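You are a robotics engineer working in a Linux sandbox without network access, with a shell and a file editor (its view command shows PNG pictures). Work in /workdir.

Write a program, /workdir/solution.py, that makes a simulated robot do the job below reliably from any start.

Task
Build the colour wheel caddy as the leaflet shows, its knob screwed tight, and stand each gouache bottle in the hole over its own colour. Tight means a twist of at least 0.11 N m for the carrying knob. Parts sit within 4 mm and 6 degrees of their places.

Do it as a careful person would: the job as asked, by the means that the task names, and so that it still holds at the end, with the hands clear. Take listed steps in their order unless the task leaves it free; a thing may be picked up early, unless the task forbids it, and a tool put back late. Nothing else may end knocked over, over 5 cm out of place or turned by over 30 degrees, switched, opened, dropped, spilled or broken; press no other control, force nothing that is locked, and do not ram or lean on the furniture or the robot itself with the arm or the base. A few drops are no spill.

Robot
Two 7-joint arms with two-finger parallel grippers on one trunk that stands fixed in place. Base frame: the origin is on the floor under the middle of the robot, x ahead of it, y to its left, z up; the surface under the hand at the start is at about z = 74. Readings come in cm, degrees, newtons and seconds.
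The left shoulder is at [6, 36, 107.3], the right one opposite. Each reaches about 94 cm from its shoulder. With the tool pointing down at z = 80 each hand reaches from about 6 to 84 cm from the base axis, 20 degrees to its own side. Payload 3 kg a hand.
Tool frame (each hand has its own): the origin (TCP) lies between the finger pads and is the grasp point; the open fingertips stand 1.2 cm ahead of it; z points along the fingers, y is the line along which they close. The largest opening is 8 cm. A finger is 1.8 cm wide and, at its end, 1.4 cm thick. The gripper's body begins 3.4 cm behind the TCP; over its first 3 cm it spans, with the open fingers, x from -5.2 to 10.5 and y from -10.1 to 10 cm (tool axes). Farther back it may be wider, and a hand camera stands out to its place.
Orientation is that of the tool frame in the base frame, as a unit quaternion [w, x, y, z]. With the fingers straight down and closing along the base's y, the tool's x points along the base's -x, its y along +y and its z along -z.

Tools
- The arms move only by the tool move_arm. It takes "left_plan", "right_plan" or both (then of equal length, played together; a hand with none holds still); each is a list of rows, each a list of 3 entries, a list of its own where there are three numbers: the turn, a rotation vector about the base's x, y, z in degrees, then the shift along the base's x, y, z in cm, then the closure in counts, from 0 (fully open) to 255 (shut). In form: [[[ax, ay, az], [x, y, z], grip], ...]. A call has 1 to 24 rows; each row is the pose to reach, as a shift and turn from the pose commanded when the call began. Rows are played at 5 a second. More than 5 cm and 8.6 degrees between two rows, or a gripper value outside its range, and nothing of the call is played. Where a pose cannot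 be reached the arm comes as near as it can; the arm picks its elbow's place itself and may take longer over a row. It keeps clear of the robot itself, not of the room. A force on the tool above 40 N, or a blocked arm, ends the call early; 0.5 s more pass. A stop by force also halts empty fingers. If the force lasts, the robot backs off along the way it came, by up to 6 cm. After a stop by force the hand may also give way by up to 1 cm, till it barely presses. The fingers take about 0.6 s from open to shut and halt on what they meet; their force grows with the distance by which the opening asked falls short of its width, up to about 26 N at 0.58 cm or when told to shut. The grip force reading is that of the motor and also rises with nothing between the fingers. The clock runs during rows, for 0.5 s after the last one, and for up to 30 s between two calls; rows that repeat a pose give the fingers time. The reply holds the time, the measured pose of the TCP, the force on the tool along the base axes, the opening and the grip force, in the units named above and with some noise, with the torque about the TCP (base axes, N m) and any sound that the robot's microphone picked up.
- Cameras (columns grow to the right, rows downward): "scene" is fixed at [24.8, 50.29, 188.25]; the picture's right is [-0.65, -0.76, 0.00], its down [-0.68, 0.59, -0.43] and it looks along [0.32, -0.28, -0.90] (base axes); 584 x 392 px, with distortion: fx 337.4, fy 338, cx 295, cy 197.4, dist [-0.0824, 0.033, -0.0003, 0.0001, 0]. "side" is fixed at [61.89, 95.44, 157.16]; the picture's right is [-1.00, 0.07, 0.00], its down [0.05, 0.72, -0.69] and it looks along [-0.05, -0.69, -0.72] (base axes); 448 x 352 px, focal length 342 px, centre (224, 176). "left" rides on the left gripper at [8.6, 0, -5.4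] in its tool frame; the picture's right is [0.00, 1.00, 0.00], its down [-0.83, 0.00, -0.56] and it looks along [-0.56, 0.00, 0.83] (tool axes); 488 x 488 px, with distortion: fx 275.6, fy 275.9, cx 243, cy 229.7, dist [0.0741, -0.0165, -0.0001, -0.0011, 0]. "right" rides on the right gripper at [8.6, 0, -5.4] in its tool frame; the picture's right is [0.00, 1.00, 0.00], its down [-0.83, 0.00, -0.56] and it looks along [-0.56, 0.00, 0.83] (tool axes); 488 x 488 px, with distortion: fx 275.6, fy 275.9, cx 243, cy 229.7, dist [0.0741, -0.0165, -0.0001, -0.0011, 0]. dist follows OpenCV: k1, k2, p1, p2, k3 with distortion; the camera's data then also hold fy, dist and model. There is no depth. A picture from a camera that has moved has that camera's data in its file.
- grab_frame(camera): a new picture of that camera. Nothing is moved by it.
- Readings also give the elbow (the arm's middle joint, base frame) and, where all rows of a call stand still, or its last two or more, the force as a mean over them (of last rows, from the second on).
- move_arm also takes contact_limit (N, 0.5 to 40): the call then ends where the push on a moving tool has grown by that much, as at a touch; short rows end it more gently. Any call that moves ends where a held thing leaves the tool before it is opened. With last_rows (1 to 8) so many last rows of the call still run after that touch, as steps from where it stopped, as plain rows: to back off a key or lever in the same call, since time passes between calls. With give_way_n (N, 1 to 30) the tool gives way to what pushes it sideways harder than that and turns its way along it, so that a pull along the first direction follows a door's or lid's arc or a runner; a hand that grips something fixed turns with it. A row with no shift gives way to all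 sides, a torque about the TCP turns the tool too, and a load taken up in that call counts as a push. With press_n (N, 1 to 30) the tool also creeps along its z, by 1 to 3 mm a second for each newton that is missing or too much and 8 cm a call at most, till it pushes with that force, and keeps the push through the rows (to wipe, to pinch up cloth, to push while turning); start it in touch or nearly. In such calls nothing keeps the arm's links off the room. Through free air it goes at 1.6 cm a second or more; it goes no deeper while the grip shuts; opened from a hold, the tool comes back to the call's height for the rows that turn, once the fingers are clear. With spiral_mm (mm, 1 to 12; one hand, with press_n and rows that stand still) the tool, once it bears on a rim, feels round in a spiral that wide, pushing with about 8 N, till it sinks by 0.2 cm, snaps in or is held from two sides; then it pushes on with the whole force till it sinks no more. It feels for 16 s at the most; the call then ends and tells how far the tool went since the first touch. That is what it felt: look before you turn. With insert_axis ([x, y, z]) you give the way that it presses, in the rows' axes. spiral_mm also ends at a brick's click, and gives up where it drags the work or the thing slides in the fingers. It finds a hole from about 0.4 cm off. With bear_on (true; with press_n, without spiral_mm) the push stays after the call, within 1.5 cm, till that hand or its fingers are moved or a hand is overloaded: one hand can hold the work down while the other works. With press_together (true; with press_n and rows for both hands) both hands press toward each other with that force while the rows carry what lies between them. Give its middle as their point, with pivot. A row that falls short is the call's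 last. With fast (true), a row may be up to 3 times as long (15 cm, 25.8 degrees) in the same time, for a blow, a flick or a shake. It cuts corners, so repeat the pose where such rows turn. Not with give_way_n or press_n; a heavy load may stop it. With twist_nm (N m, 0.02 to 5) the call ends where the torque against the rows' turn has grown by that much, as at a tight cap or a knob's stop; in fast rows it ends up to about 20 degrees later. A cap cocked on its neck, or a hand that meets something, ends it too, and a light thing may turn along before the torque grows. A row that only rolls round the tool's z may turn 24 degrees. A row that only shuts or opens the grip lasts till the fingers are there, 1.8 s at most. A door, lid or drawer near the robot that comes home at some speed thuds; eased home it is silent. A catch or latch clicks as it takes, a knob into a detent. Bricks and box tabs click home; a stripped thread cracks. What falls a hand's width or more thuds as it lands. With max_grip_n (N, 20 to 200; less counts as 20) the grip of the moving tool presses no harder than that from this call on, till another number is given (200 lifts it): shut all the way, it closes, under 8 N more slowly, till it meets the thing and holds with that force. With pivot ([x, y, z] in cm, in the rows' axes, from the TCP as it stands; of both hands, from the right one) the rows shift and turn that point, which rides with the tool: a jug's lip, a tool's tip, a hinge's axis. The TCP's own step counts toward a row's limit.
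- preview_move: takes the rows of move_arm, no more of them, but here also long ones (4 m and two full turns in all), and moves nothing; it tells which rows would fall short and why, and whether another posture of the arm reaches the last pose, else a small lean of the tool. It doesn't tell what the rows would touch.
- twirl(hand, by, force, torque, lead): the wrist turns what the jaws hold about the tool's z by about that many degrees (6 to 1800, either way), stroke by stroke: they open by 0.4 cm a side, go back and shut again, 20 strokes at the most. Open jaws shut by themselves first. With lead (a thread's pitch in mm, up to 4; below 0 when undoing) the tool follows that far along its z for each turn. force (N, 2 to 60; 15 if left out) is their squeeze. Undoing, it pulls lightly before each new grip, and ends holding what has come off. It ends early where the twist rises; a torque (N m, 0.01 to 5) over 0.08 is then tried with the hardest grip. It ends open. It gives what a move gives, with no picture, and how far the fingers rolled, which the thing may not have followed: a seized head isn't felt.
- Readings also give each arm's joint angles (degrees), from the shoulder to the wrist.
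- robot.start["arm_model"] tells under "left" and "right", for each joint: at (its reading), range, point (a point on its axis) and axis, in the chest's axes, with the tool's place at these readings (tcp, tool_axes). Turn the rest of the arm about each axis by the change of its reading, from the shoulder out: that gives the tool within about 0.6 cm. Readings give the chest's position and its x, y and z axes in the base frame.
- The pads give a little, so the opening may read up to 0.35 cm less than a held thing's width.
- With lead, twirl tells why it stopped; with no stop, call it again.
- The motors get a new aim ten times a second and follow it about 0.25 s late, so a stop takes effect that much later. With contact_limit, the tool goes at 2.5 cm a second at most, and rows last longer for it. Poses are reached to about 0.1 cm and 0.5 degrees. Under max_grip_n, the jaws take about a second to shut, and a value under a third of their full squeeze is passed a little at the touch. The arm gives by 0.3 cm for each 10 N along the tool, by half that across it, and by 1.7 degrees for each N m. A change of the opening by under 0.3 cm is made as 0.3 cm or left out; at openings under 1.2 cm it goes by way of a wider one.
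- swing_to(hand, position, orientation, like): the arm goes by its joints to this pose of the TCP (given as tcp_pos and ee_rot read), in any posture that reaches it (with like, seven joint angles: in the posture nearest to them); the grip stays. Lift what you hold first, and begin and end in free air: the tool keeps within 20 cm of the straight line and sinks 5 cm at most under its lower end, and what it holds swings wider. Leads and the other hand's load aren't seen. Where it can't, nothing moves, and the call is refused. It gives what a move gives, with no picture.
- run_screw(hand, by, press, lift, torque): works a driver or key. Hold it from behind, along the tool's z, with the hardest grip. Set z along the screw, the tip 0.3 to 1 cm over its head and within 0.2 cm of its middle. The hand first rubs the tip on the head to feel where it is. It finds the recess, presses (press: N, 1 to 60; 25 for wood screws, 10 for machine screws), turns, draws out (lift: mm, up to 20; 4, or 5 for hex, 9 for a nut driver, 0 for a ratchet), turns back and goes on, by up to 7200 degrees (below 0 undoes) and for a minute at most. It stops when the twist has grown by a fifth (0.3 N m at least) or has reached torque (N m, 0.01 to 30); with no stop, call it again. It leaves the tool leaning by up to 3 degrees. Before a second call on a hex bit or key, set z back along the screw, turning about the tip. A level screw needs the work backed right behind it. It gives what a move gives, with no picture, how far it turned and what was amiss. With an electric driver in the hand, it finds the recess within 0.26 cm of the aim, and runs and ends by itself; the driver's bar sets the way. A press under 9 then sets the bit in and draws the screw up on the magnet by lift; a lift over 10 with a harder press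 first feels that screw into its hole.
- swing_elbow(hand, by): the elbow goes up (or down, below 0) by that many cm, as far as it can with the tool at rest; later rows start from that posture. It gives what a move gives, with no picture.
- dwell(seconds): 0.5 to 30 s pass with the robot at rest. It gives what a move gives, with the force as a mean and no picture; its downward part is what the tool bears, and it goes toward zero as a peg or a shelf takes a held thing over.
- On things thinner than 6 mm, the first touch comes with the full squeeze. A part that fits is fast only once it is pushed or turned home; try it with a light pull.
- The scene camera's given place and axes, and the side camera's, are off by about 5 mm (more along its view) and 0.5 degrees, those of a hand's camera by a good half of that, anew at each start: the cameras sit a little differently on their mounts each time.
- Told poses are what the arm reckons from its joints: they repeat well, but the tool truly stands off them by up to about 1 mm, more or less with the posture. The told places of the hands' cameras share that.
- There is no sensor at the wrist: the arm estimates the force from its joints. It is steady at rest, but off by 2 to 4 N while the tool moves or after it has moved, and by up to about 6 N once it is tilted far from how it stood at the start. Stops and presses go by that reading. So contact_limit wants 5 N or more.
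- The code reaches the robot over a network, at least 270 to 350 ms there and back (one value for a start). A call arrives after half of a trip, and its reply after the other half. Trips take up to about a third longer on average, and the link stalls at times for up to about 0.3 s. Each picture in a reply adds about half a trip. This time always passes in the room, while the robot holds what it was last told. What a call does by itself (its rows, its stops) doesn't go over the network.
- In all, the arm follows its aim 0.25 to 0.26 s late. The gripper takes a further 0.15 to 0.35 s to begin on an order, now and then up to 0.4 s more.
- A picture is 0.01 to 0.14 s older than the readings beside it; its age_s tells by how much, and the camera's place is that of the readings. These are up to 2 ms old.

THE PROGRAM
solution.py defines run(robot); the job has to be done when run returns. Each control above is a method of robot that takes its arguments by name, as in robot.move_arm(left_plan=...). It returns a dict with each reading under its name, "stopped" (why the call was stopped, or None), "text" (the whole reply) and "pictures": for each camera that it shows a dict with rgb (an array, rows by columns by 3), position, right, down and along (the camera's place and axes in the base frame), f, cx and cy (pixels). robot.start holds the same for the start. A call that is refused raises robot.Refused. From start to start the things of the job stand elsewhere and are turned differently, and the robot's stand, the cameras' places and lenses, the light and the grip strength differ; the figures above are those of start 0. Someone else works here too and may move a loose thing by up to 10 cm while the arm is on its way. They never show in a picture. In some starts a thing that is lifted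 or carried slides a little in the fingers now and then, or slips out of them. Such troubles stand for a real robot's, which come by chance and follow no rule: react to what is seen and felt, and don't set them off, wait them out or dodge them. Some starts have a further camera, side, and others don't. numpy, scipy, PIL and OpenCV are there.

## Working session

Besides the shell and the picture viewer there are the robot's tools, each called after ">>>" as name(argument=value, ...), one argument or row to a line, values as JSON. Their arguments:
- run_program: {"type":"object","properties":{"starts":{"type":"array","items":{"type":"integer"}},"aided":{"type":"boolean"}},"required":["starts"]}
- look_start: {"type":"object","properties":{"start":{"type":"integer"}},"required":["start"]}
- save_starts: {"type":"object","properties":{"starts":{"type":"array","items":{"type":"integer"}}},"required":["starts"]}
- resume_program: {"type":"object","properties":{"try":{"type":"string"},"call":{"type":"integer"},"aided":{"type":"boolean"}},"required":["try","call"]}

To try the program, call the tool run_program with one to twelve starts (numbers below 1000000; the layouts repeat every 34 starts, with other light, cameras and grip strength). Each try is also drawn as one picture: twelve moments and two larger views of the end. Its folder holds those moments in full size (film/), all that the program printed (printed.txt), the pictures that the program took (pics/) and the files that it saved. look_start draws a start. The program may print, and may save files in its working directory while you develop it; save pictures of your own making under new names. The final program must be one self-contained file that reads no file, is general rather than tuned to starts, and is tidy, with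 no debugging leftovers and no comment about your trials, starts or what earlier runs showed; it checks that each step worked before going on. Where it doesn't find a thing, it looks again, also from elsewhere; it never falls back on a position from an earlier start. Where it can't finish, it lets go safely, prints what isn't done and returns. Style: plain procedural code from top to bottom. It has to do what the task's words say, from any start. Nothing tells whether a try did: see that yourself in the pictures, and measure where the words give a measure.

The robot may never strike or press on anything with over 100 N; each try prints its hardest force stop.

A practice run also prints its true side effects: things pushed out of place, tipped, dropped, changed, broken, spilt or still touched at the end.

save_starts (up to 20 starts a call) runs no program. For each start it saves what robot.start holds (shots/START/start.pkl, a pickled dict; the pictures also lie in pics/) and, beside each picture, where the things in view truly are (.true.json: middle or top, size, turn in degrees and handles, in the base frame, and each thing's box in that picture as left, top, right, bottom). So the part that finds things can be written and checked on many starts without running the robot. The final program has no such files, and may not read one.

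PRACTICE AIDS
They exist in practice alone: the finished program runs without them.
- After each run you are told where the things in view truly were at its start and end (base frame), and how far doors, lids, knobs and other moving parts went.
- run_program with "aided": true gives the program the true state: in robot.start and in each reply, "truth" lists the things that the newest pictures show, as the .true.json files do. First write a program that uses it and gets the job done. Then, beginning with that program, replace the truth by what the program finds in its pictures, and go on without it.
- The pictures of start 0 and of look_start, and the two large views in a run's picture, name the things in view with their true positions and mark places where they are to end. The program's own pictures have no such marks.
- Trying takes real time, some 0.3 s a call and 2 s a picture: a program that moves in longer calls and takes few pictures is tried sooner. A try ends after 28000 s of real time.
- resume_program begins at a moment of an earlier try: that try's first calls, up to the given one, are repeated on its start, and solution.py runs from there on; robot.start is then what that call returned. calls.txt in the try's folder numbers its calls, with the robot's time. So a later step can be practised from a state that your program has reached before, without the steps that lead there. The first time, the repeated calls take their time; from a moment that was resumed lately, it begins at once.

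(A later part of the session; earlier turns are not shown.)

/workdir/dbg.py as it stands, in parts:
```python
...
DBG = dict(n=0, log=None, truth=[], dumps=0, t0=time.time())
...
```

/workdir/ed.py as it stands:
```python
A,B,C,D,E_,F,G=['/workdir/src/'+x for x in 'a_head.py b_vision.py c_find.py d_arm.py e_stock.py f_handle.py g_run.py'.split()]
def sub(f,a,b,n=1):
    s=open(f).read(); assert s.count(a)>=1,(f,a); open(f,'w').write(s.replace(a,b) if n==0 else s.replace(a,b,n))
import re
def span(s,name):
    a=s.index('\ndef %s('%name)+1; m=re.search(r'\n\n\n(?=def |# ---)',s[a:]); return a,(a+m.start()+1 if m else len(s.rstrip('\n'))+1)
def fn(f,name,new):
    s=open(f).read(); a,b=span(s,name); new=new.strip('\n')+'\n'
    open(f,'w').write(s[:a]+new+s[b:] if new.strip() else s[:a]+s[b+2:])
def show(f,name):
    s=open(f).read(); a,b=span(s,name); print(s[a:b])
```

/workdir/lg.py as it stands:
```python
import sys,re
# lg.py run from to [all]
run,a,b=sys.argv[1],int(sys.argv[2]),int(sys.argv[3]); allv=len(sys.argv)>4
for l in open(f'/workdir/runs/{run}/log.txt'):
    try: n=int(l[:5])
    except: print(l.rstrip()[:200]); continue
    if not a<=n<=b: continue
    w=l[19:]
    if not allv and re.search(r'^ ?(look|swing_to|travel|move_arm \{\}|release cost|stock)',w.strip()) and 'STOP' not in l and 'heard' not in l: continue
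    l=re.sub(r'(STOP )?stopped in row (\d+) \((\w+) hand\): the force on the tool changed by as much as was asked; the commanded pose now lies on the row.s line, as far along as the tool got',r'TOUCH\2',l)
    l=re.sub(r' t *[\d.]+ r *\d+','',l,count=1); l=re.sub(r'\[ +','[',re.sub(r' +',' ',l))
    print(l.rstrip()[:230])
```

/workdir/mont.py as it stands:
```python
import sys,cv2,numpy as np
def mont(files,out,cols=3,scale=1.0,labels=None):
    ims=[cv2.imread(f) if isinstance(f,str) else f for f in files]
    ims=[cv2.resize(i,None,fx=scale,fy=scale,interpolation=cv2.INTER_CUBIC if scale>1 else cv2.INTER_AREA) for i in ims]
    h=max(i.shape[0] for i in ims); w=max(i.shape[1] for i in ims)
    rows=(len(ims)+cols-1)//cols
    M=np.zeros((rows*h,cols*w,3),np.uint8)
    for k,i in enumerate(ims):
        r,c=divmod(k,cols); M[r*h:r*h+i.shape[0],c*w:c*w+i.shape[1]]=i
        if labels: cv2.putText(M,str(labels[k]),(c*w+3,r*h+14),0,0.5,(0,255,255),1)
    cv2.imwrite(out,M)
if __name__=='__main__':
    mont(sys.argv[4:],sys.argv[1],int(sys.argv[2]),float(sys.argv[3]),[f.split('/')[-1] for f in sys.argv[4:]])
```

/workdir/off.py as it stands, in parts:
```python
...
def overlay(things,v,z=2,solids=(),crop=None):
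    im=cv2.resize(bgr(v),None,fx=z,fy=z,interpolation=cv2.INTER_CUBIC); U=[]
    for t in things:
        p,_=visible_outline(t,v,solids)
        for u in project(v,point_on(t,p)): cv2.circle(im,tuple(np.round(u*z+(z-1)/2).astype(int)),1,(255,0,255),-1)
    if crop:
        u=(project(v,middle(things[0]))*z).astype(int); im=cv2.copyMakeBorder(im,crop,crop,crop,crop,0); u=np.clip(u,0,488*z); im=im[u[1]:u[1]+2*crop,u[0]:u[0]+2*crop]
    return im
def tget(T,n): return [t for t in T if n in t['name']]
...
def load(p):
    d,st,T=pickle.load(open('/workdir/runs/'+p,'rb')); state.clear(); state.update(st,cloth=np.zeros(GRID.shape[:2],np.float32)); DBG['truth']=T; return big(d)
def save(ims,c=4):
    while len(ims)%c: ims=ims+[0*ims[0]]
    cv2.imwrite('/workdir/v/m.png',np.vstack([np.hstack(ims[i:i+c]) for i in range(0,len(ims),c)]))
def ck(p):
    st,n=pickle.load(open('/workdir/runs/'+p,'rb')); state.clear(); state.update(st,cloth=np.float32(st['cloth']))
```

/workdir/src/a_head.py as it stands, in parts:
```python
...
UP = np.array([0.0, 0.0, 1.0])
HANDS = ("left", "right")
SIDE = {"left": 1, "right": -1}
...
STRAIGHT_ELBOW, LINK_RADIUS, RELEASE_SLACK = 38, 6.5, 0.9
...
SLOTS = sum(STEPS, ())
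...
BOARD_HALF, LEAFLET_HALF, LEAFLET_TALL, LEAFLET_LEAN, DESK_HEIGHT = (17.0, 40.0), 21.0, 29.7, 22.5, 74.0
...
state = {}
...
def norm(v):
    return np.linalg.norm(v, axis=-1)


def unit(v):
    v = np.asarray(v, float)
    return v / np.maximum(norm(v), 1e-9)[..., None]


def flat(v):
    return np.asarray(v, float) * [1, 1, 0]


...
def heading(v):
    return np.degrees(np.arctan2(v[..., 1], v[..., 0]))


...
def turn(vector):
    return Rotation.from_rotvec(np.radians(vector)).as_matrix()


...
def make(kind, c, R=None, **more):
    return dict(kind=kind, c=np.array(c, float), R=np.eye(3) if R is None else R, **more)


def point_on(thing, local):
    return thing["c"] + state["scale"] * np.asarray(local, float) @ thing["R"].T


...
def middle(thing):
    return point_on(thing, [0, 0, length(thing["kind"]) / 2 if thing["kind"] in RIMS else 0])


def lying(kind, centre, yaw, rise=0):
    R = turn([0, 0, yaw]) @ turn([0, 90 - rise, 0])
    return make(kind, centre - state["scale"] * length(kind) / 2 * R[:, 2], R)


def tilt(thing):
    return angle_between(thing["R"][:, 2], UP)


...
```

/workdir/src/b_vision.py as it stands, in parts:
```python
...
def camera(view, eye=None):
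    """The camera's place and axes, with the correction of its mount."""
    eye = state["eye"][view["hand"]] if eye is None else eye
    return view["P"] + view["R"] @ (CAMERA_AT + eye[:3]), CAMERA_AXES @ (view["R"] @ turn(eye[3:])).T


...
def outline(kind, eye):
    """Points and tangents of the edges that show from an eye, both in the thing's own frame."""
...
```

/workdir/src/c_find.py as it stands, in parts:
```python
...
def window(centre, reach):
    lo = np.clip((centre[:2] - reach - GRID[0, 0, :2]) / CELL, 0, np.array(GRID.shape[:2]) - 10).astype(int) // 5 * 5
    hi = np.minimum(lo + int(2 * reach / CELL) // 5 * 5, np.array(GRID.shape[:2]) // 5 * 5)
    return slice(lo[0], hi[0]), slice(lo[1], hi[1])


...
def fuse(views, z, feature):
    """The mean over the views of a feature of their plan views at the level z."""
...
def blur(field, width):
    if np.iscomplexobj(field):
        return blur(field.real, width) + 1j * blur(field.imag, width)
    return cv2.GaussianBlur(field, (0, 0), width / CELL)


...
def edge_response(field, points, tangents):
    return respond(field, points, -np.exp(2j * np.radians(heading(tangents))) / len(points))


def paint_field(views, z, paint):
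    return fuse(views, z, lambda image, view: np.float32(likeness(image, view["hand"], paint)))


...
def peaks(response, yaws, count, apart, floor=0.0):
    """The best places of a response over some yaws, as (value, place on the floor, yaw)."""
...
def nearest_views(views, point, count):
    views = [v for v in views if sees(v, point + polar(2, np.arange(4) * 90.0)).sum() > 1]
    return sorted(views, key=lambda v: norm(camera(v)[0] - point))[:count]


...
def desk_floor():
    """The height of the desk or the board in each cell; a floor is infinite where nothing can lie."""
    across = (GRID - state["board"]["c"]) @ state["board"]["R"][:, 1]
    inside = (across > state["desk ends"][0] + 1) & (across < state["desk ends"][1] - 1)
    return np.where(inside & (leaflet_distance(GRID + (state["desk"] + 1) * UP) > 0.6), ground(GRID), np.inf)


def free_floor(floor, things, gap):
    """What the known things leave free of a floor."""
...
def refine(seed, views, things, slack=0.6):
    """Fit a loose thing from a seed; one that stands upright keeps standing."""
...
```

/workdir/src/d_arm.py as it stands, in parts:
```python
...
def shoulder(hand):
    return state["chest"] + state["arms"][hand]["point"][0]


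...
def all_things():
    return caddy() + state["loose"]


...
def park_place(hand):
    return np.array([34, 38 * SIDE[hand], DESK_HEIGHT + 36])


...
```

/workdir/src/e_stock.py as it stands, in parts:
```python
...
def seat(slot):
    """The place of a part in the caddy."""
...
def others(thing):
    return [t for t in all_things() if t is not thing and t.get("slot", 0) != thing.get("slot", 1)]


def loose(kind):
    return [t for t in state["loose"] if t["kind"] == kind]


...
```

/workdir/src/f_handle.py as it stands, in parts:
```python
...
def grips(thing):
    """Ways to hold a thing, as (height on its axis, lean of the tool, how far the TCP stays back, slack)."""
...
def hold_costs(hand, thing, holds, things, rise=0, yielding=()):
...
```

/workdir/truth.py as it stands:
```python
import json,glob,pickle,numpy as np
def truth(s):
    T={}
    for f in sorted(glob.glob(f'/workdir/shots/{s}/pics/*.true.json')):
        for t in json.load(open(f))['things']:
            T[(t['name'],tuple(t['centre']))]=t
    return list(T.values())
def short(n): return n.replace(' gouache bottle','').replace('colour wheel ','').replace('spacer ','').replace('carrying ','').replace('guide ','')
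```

```bash
cd /workdir && python3 - <<'E'
from ed import *
sub(D,'np.array([34, 38 * SIDE[hand], DESK_HEIGHT + 36])','np.array([30, 38 * SIDE[hand], DESK_HEIGHT + 60])')
E
cat > t14.py <<'E'
from off import *
from truth import truth
rows=[]
for s in range(34):
    T=truth(s); b=tget(T,'wheel base')[0]; rows.append((s,np.array(b['centre']),b.get('turn',b.get('yaw')),b['size']))
ck('022_start16/c_0635.pkl'); print(state['scale'])
b0=state['base']; F0={k:dict(state[k]) for k in('board','leaflet')}; d0=state['desk']
state['loose']=[]; state['cloth']*=0
for s,c,yaw,size in rows:
    d=[norm(flat(c-shoulder(h))) for h in HANDS]
    if min(d)<68: continue
    for pull in (0,4.2):
        sh=c-[77.1,-2.7,78.2]
        for k in F0: state[k]=dict(F0[k],c=F0[k]['c']+sh)
        state['desk']=d0+sh[2]
        state['base']=make('base',np.array([77.1,-2.7,b0['c'][2]])+sh-pull*unit(flat(c-shoulder(HANDS[np.argmin(d)]))),turn([0,0,yaw]))
        out=[]
        for p in SLOTS[6:]:
            state['built']=[x for x in (SLOTS[:10] if p in SLOTS[:10] else SLOTS) if x!=p]
            g=seat(p); holds=[((*gr[:3],RELEASE_SLACK),sp) for gr in grips(g)[::2] for sp in range(0,360,15)]
            out.append(min(hold_costs(h,g,holds,all_things(),14).min() for h in HANDS))
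        print(s,c,np.round(d),pull,np.round(out,1))
E
python3 t14.py
```

```text
0.9344554974192552
1 [72.5  5.  79.3] [73. 78.] 0 [0.2 1.1 1.2 0.4 1.4 3.3 1.9 1.3]
1 [72.5  5.  79.3] [73. 78.] 4.2 [0.2 1.2 1.1 0.4 1.4 1.9 1.5 1.3]
3 [69.   5.4 80. ] [70. 75.] 0 [0.4 1.9 1.4 0.2 1.2 1.2 1.1 1.4]
3 [69.   5.4 80. ] [70. 75.] 4.2 [0.4 1.4 1.4 0.2 1.1 1.2 1.1 1.5]
4 [71.2 -0.2 79.1] [75. 74.] 0 [0.4 3.1 1.4 0.2 1.1 1.2 1.2 1.4]
4 [71.2 -0.2 79.1] [75. 74.] 4.2 [0.4 1.9 1.4 0.2 1.1 1.4 1.1 1.3]
8 [75.   2.  78.8] [77. 79.] 0 [0.3 1.2 1.2 0.5 2.2 inf 2.  1.3]
8 [75.   2.  78.8] [77. 79.] 4.2 [0.2 1.2 1.2 0.4 1.5 3.2 1.4 1.3]
9 [68.5  6.3 79.8] [69. 75.] 0 [0.4 1.8 1.3 0.1 1.2 1.3 1.4 1.4]
9 [68.5  6.3 79.8] [69. 75.] 4.2 [0.4 1.5 1.2 0.2 1.2 1.1 1.4 1.4]
10 [76.6 11.7 78.4] [75. 85.] 0 [0.5 inf 2.6 0.1 1.2 1.1 1.  1.4]
10 [76.6 11.7 78.4] [75. 85.] 4.2 [0.4 2.3 1.8 0.1 1.  1.1 1.3 1.4]
12 [70.6 14.6 80. ] [68. 82.] 0 [0.8 1.2 1.  0.1 1.1 1.4 1.4 1.7]
12 [70.6 14.6 80. ] [68. 82.] 4.2 [0.3 1.2 1.2 0.2 1.2 1.5 1.4 1.2]
14 [71.2 -6.8 78.3] [78. 71.] 0 [0.3 2.2 1.4 0.  1.1 1.1 1.1 1.3]
14 [71.2 -6.8 78.3] [78. 71.] 4.2 [0.2 1.7 1.4 0.3 1.1 1.1 1.1 1.2]
16 [77.1 -2.7 78.2] [81. 79.] 0 [2.4 1.4 1.2 0.2 1.1 1.3 2.3 inf]
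16 [77.1 -2.7 78.2] [81. 79.] 4.2 [1.8 1.4 1.2 0.1 1.1 1.3 1.8 inf]
17 [67.4  0.4 79.9] [71. 71.] 0 [0.4 1.9 1.4 0.2 1.1 1.4 1.1 1.4]
17 [67.4  0.4 79.9] [71. 71.] 4.2 [0.4 1.6 1.4 0.2 1.1 1.4 1.1 1.3]
18 [73.7  9.8 79.3] [73. 82.] 0 [0.3 1.2 1.3 0.5 1.9 3.3 1.7 1.2]
18 [73.7  9.8 79.3] [73. 82.] 4.2 [0.1 1.1 1.4 0.3 1.4 1.7 1.3 1.2]
24 [68.6  8.9 80.1] [68. 77.] 0 [0.4 1.7 1.4 0.2 0.9 1.1 1.2 1.4]
24 [68.6  8.9 80.1] [68. 77.] 4.2 [0.4 1.2 1.2 0.1 1.2 1.2 1.1 1.5]
25 [65.2 -0.4 78.6] [69. 69.] 0 [0.4 1.8 1.4 0.1 1.1 1.3 1.1 1.3]
25 [65.2 -0.4 78.6] [69. 69.] 4.2 [0.2 1.3 1.4 0.1 1.2 1.3 1.1 1.2]
31 [67.3  3.7 80.3] [69. 73.] 0 [0.4 1.9 1.4 0.2 1.1 1.3 1.1 1.4]
31 [67.3  3.7 80.3] [69. 73.] 4.2 [0.4 1.4 1.2 0.2 1.3 1.1 1.1 1.5]
32 [67.5  1.2 79.1] [71. 72.] 0 [0.4 1.9 1.4 0.  1.1 1.4 1.1 1.3]
32 [67.5  1.2 79.1] [71. 72.] 4.2 [0.4 1.4 1.4 0.2 1.1 1.4 1.1 1.3]
33 [79.6  9.8 79.6] [78. 87.] 0 [0.4 1.3 1.2 0.5 2.3 inf 4.9 1.6]
33 [79.6  9.8 79.6] [78. 87.] 4.2 [0.2 1.3 1.2 0.4 1.6 3.8 3.2 1.3]
```

```bash
cd /workdir && ls runs/022_start0 | tr '\n' ' '; cat > t15.py <<'E'
from off import *
views=load(glob.glob('/workdir/runs/022_start0/d_survey*')[0].split('runs/')[1])
t=[x for x in DBG['truth'] if 'pillar' in x['name'] and x['tilt']>30][0]; print(t)
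p=lying('pillar',np.array(t['centre']),t['turn']-90 if 'turn' in t else 0)
for yaw in (8,98):
    p=lying('pillar',np.array(t['centre']),yaw); r=refine(p,views,[],0.4); print(yaw,middle(r),r['score'],r['seen'],heading(r['R'][:,2]))
    if yaw==8 or r['score']>b['score']: b=r
vs=nearest_views(views,middle(b),6)
save([overlay([dict(b,c=b['c']+[0,0,0])],v,3,crop=150) if k else overlay([dict(b,kind='board')],v,3,crop=150) for k in (0,1) for v in vs[:4]],4)
print([norm(camera(v)[0]-middle(b)).round() for v in vs])
E
python3 t15.py
```

```text
c_0082.pkl c_0112.pkl c_0113.pkl c_0128.pkl c_0129.pkl c_0143.pkl c_0172.pkl c_0179.pkl c_0208.pkl c_0250.pkl c_0256.pkl c_0294.pkl c_0301.pkl c_0342.pkl c_0384.pkl c_0391.pkl c_0422.pkl c_0449.pkl calls.txt d_inspect_0179.pkl d_inspect_0256.pkl d_inspect_0301.pkl d_inspect_0391.pkl d_inspect_0397.pkl d_recover_0128.pkl d_recover_0143.pkl d_survey_0082.pkl film film.png log.txt pics printed.txt solution.py {'name': 'spacer pillar', 'centre': [44.1, 26.7, 74.8], 'size': [1.5, 1.5, 5.6], 'yaw': 98.0, 'tilt': 90, 'foot_top_z': [73.8, 75.8]}
8 [44.06 26.77 74.63] 0.7033471966201319 382 8.674116010674739
98 [44.17 26.73 74.87] 0.06165556584620371 392 97.23609215578692
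[np.float64(35.0), np.float64(36.0), np.float64(39.0), np.float64(39.0), np.float64(39.0), np.float64(39.0)]
```

View /workdir/v/m.png

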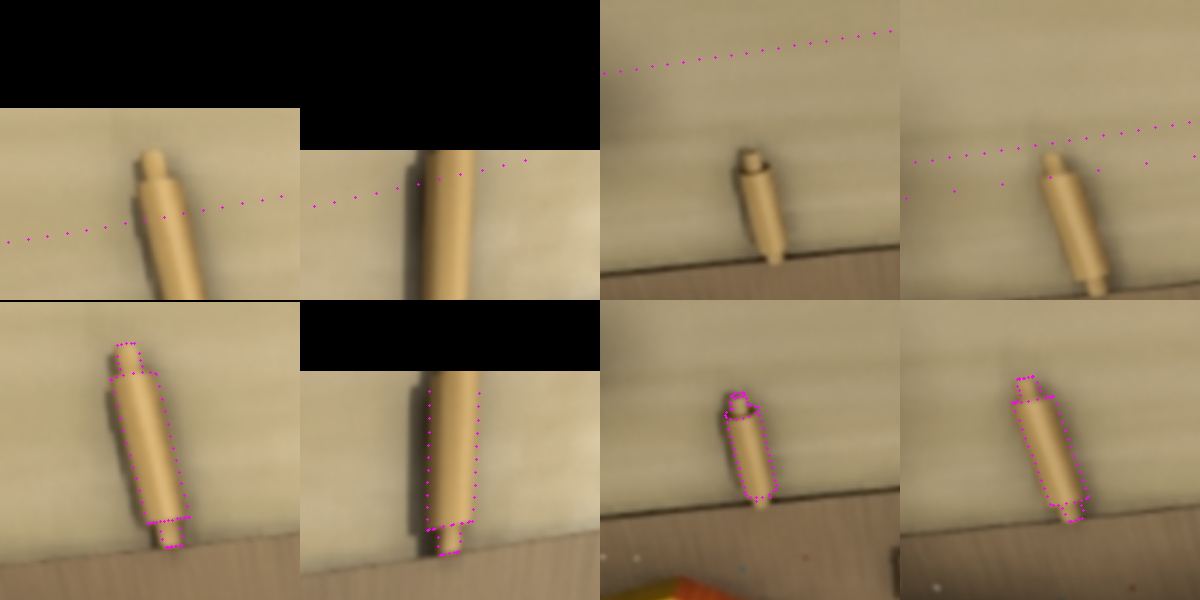

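```bash
cd /workdir && grep -E "pillar scores|stock pillar" runs/022_start0/log.txt | head -12 | cut -c1-260; python3 lg.py 022_start0 172 179 | cut -c1-250; cat > t15.py <<'E'
from off import *
views=load(glob.glob('/workdir/runs/022_start0/d_survey*')[0].split('runs/')[1])
things=[t for t in all_things() if t['kind']!='pillar']; floor=desk_floor(); scale=state['scale']; level=floor.min()
shape = lying("pillar", np.zeros(3), 0)
points, tangents = outline("pillar", 100 * UP @ shape["R"])
points, tangents = point_on(shape, points), tangents @ shape["R"].T
wood=blur(paint_field(views, level + 1.2, "wood"), 0.4)
ims=[]
for z in (0.75,1.1):
    field = fuse(views, level + z, edges)
    for b in (0,0.15):
        f=blur(field,b) if b else field
        spots = peaks(lambda R: edge_response(f, points @ R.T, tangents @ R.T) * wood, np.arange(0, 180, 10), 20, 1,free_floor(floor, things, 0.7))
        print(z,b,[(round(v,2),p[:2].round(1),int(y)) for v,p,y in spots[:6]])
    w=window(np.array([44,26.7,0]),8); ims.append(cv2.resize(np.uint8(255*np.abs(field[w])),None,fx=6,fy=6))
save(ims,2)
E
python3 t15.py | sed -e 's/np.float64//g; s/array//g'
```

```text
  82 t 137.7 r 117 pillar scores [(([36., 55.]), 0, (0.8)), (([33., 34.]), 0, (0.79)), (([41., 44.]), 0, (0.78)), (([44., 27.]), 91, (0.46)), (([47., 51.]), 0, (0.32)), (([48., 41.]), 0, (0.31)), (([48., 46.]), 0, (0.3))]
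  82 t 137.7 r 117 stock pillar None 0 [35.77 54.76 76.84] tilt 0 score 0.80 TRUE[spacer e[-0.03 -0.04  0.04] tilt 0.0/0]
  82 t 137.7 r 117 stock pillar None 0 [32.59 33.74 76.8 ] tilt 0 score 0.79 TRUE[spacer e[-0.01  0.04 -0.  ] tilt 0.0/0]
  82 t 137.7 r 117 stock pillar None 0 [41.03 44.31 76.81] tilt 0 score 0.78 TRUE[spacer e[-0.07  0.01  0.01] tilt 0.0/0]
  82 t 137.7 r 117 stock pillar None 0 [44.14 26.74 74.69] tilt 91 score 0.46 TRUE[spacer e[ 0.04  0.04 -0.11] tilt 91.2/90]
 128 t 243.4 r 198 stock pillar None 0 [32.6  33.72 76.88] tilt 0 score 0.76 TRUE[spacer e[0.   0.02 0.08] tilt 0.0/0]
 128 t 243.4 r 198 stock pillar None 0 [41.03 44.31 76.88] tilt 0 score 0.79 TRUE[spacer e[-0.07  0.01  0.08] tilt 0.0/0]
 128 t 243.4 r 198 stock pillar None 0 [44.12 26.7  74.73] tilt 91 score 0.43 TRUE[spacer e[ 0.02 -0.   -0.07] tilt 91.0/90]
 143 t 281.9 r 224 stock pillar None 0 [32.6  33.71 76.88] tilt 0 score 0.76 TRUE[spacer e[0.   0.01 0.08] tilt 0.0/0]
 143 t 281.9 r 224 stock pillar None 0 [41.03 44.29 76.89] tilt 0 score 0.79 TRUE[spacer e[-0.07 -0.01  0.09] tilt 0.0/0]
 143 t 281.9 r 224 stock pillar None 0 [44.13 26.65 74.75] tilt 91 score 0.43 TRUE[spacer e[ 0.03 -0.05 -0.05] tilt 91.0/90]
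 179 t 342.5 r 282 pillar scores [(([59.,  6.]), 0, (0.28)), (([54., 41.]), 91, (0.26)), (([66., 43.]), 0, (0.25)), (([34., 32.]), 0, (0.23)), (([46., 44.]), 0, (0.22)), (([46., 26.]), 0, (0.2)), (([49., 39.]), 0, (0.19))]
 172 base [-0.02 0.04 -0.02] 0.03 score 0.96 490 TRUE[colour e[-0.08 0.08 0.01] tilt 0.0/0]
 172 seated? pillar 2 [0. -0.01 0.02] tilt 0.2 score 0.78 104 TRUE[spacer e[-0.03 0.06 0.03] tilt 0.2/0]
 172 CHECKPOINT ['pillar 2']
 179 follow pillar None [44.14 26.59 74.43] moved [0.07 -0.17 -0.29] tilt 90.0 score 0.44 TRUE[spacer e[0.04 -0.11 -0.37] tilt 90.0/90]
 179 follow pillar None [32.6 33.71 76.85] moved [-0.04 -0.02 0.01] tilt 0.0 score 0.83 TRUE[spacer e[-0. 0.01 0.05] tilt 0.0/0]
 179 pillar scores [(([59., 6.]), 0, (0.28)), (([54., 41.]), 91, (0.26)), (([66., 43.]), 0, (0.25)), (([34., 32.]), 0, (0.23)), (([46., 44.]), 0, (0.22)), (([46., 26.]), 0, (0.2)), (([49., 39.]), 0, (0.19))]
 179 CHECKPOINT ['pillar 2']
 179 PLAN pillar None [32.6 33.71 76.85] tilt 0 left ((4.2, 42, 0, 1.8), (0)) cost 1.3 pillar 3 [65.03 20.43 76.01] 0.0
0.75 0 [((0.26), ([49.6, 46.8]), 90), ((0.26), ([44.2, 26.8]), 170), ((0.24), ([49.8, 42. ]), 100), ((0.23), ([50.8, 36.6]), 90), ((0.22), ([ 61.6, -19.4]), 90), ((0.22), ([ 69.6, -18.4]), 90)]
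0.75 0.15 [((0.23), ([49.6, 46.8]), 90), ((0.22), ([50.8, 36. ]), 90), ((0.21), ([50., 42.]), 90), ((0.21), ([44.2, 26.8]), 170), ((0.2), ([ 61.4, -19.4]), 90), ((0.2), ([ 53.2, -13. ]), 0)]
1.1 0 [((0.28), ([44.2, 26.8]), 170), ((0.26), ([49.6, 47. ]), 90), ((0.25), ([50.2, 41.4]), 90), ((0.23), ([50.6, 36. ]), 90), ((0.22), ([76.2, 59.2]), 20), ((0.22), ([ 53.2, -13.8]), 0)]
1.1 0.15 [((0.24), ([49.6, 47. ]), 90), ((0.23), ([50.2, 41.4]), 90), ((0.23), ([50.6, 36. ]), 90), ((0.21), ([44.2, 26.8]), 170), ((0.2), ([ 53.2, -13.8]), 0), ((0.2), ([ 53. , -12.8]), 0)]
```

```bash
cd /workdir && cat > t15.py <<'E'
from off import *
views=load(glob.glob('/workdir/runs/022_start0/d_survey*')[0].split('runs/')[1])
p=[t for t in loose('pillar') if tilt(t)>30][0]; print(heading(p['R'][:,2]),p['score'],p['seen'])
for yaw in (8,188,170,180,0,20):
    r=refine(lying('pillar',np.array([44.2,26.8,74.75]),yaw),views,others(p),0.4); print(yaw,middle(r),r['score'],r['seen'],heading(r['R'][:,2]))
vs=nearest_views(views,middle(p),6)
ims=[overlay([p],v,3,crop=150) for v in vs[:4]]
level=state['desk']
for z in (0.75,1.1):
    field = fuse(views, level + z, edges); w=window(np.array([44,26.7,0]),5); ims.append(cv2.cvtColor(cv2.resize(np.uint8(255*np.abs(field[w])),(300,300)),cv2.COLOR_GRAY2BGR))
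    f=fuse(views,level+z,lambda i,v:i); ims.append(cv2.resize(np.uint8(f[w])[:,:,::-1],(300,300)))
views,t=load('022_start0/d_inspect_0179.pkl')
r=refine(t,views,[],0.6); print(heading(r['R'][:,2]),r['score'])
ims+=[overlay([r],v,2,crop=150) for v in views]
save(ims,4)
E
python3 t15.py | sed -e 's/np.float64//g; s/array//g'
```

```text
172.21193446342593 0.45592018950492696 376
8 [44.06 26.77 74.63] 0.7042552882648001 382 8.706157063392833
188 [44.06 26.77 74.63] 0.6971244620715479 384 -171.33589312357688
170 [44.14 26.73 74.67] 0.46337253990635885 380 172.45785530734344
180 [44.06 26.78 74.65] 0.7108688967519163 386 -171.73222888622965
0 [44.08 26.77 74.65] 0.6495819029865971 386 6.962777459343436
20 [44.13 26.82 74.63] 0.4535893217815451 388 21.455579011879813
176.78916709707013 0.40074056838431177
```

View /workdir/v/m.png

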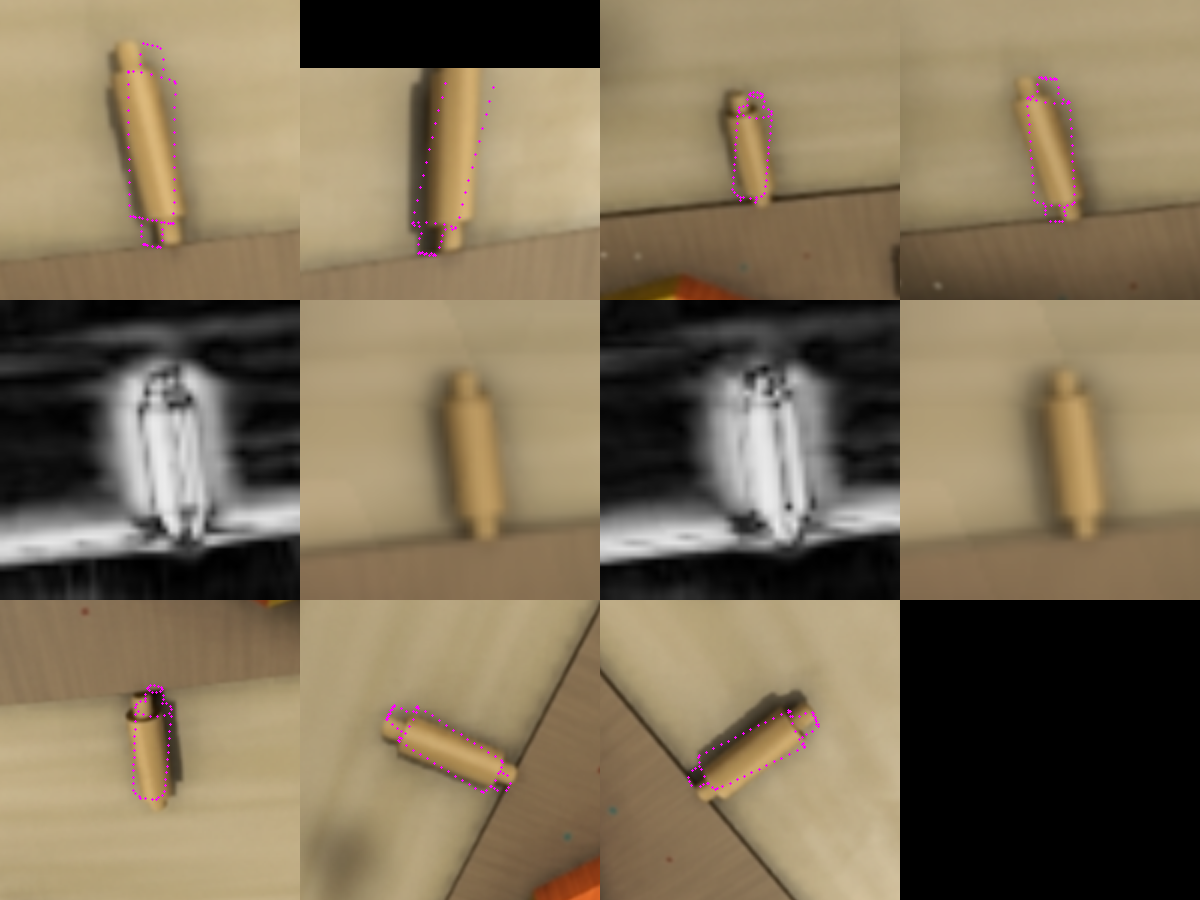

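```bash
cd /workdir && python3 - <<'E'
from truth import *
for s in range(34):
    T=truth(s); sh=[t for t in T if 'shirt' in t['name']]
    if not sh: continue
    sh=sh[0]; c=np.array(sh['centre'])
    near=[(short(t['name']),np.round(np.array(t['centre'])-c,1).tolist(),t.get('tilt'),t.get('yaw')) for t in T if t is not sh and np.linalg.norm(np.array(t['centre'])[:2]-c[:2])<14]
    print(s,sh['centre'],sh.get('size'),sh.get('foot_top_z'),near)
print(set(t['name'] for s in range(34) for t in truth(s)))
E
```

```text
0 [76.1, -34.2, 76.9] None None [('teal', [-8.1, 6.1, -1.3], 90, -175.0), ('pink', [3.7, 7.8, -0.8], 84, 15.0)]
5 [76.6, -39.5, 77.8] None None []
7 [76.8, -43.1, 76.8] None None [('purple', [-1.5, 8.9, 0.1], 71, -161.0)]
14 [77.3, -60.8, 76.3] None None []
15 [78.1, -53.4, 76.4] None None [('pink', [-2.9, 12.7, 1.6], 0, 168.0)]
25 [66.8, -54.7, 76.6] None None []
28 [68.1, -59.2, 76.7] None None [('green', [-6.4, 8.9, -1.3], 90, -5.0), ('pink', [-3.2, 8.6, -0.6], 81, 178.0)]
{'carrying knob', 'purple gouache bottle', 'red gouache bottle', 'blue gouache bottle', 'yellow gouache bottle', 'caddy project board', 'orange gouache bottle', 'painted t-shirt', 'spacer pillar', 'guide plate', 'colour wheel base', 'pink gouache bottle', 'teal gouache bottle', 'green gouache bottle'}
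```

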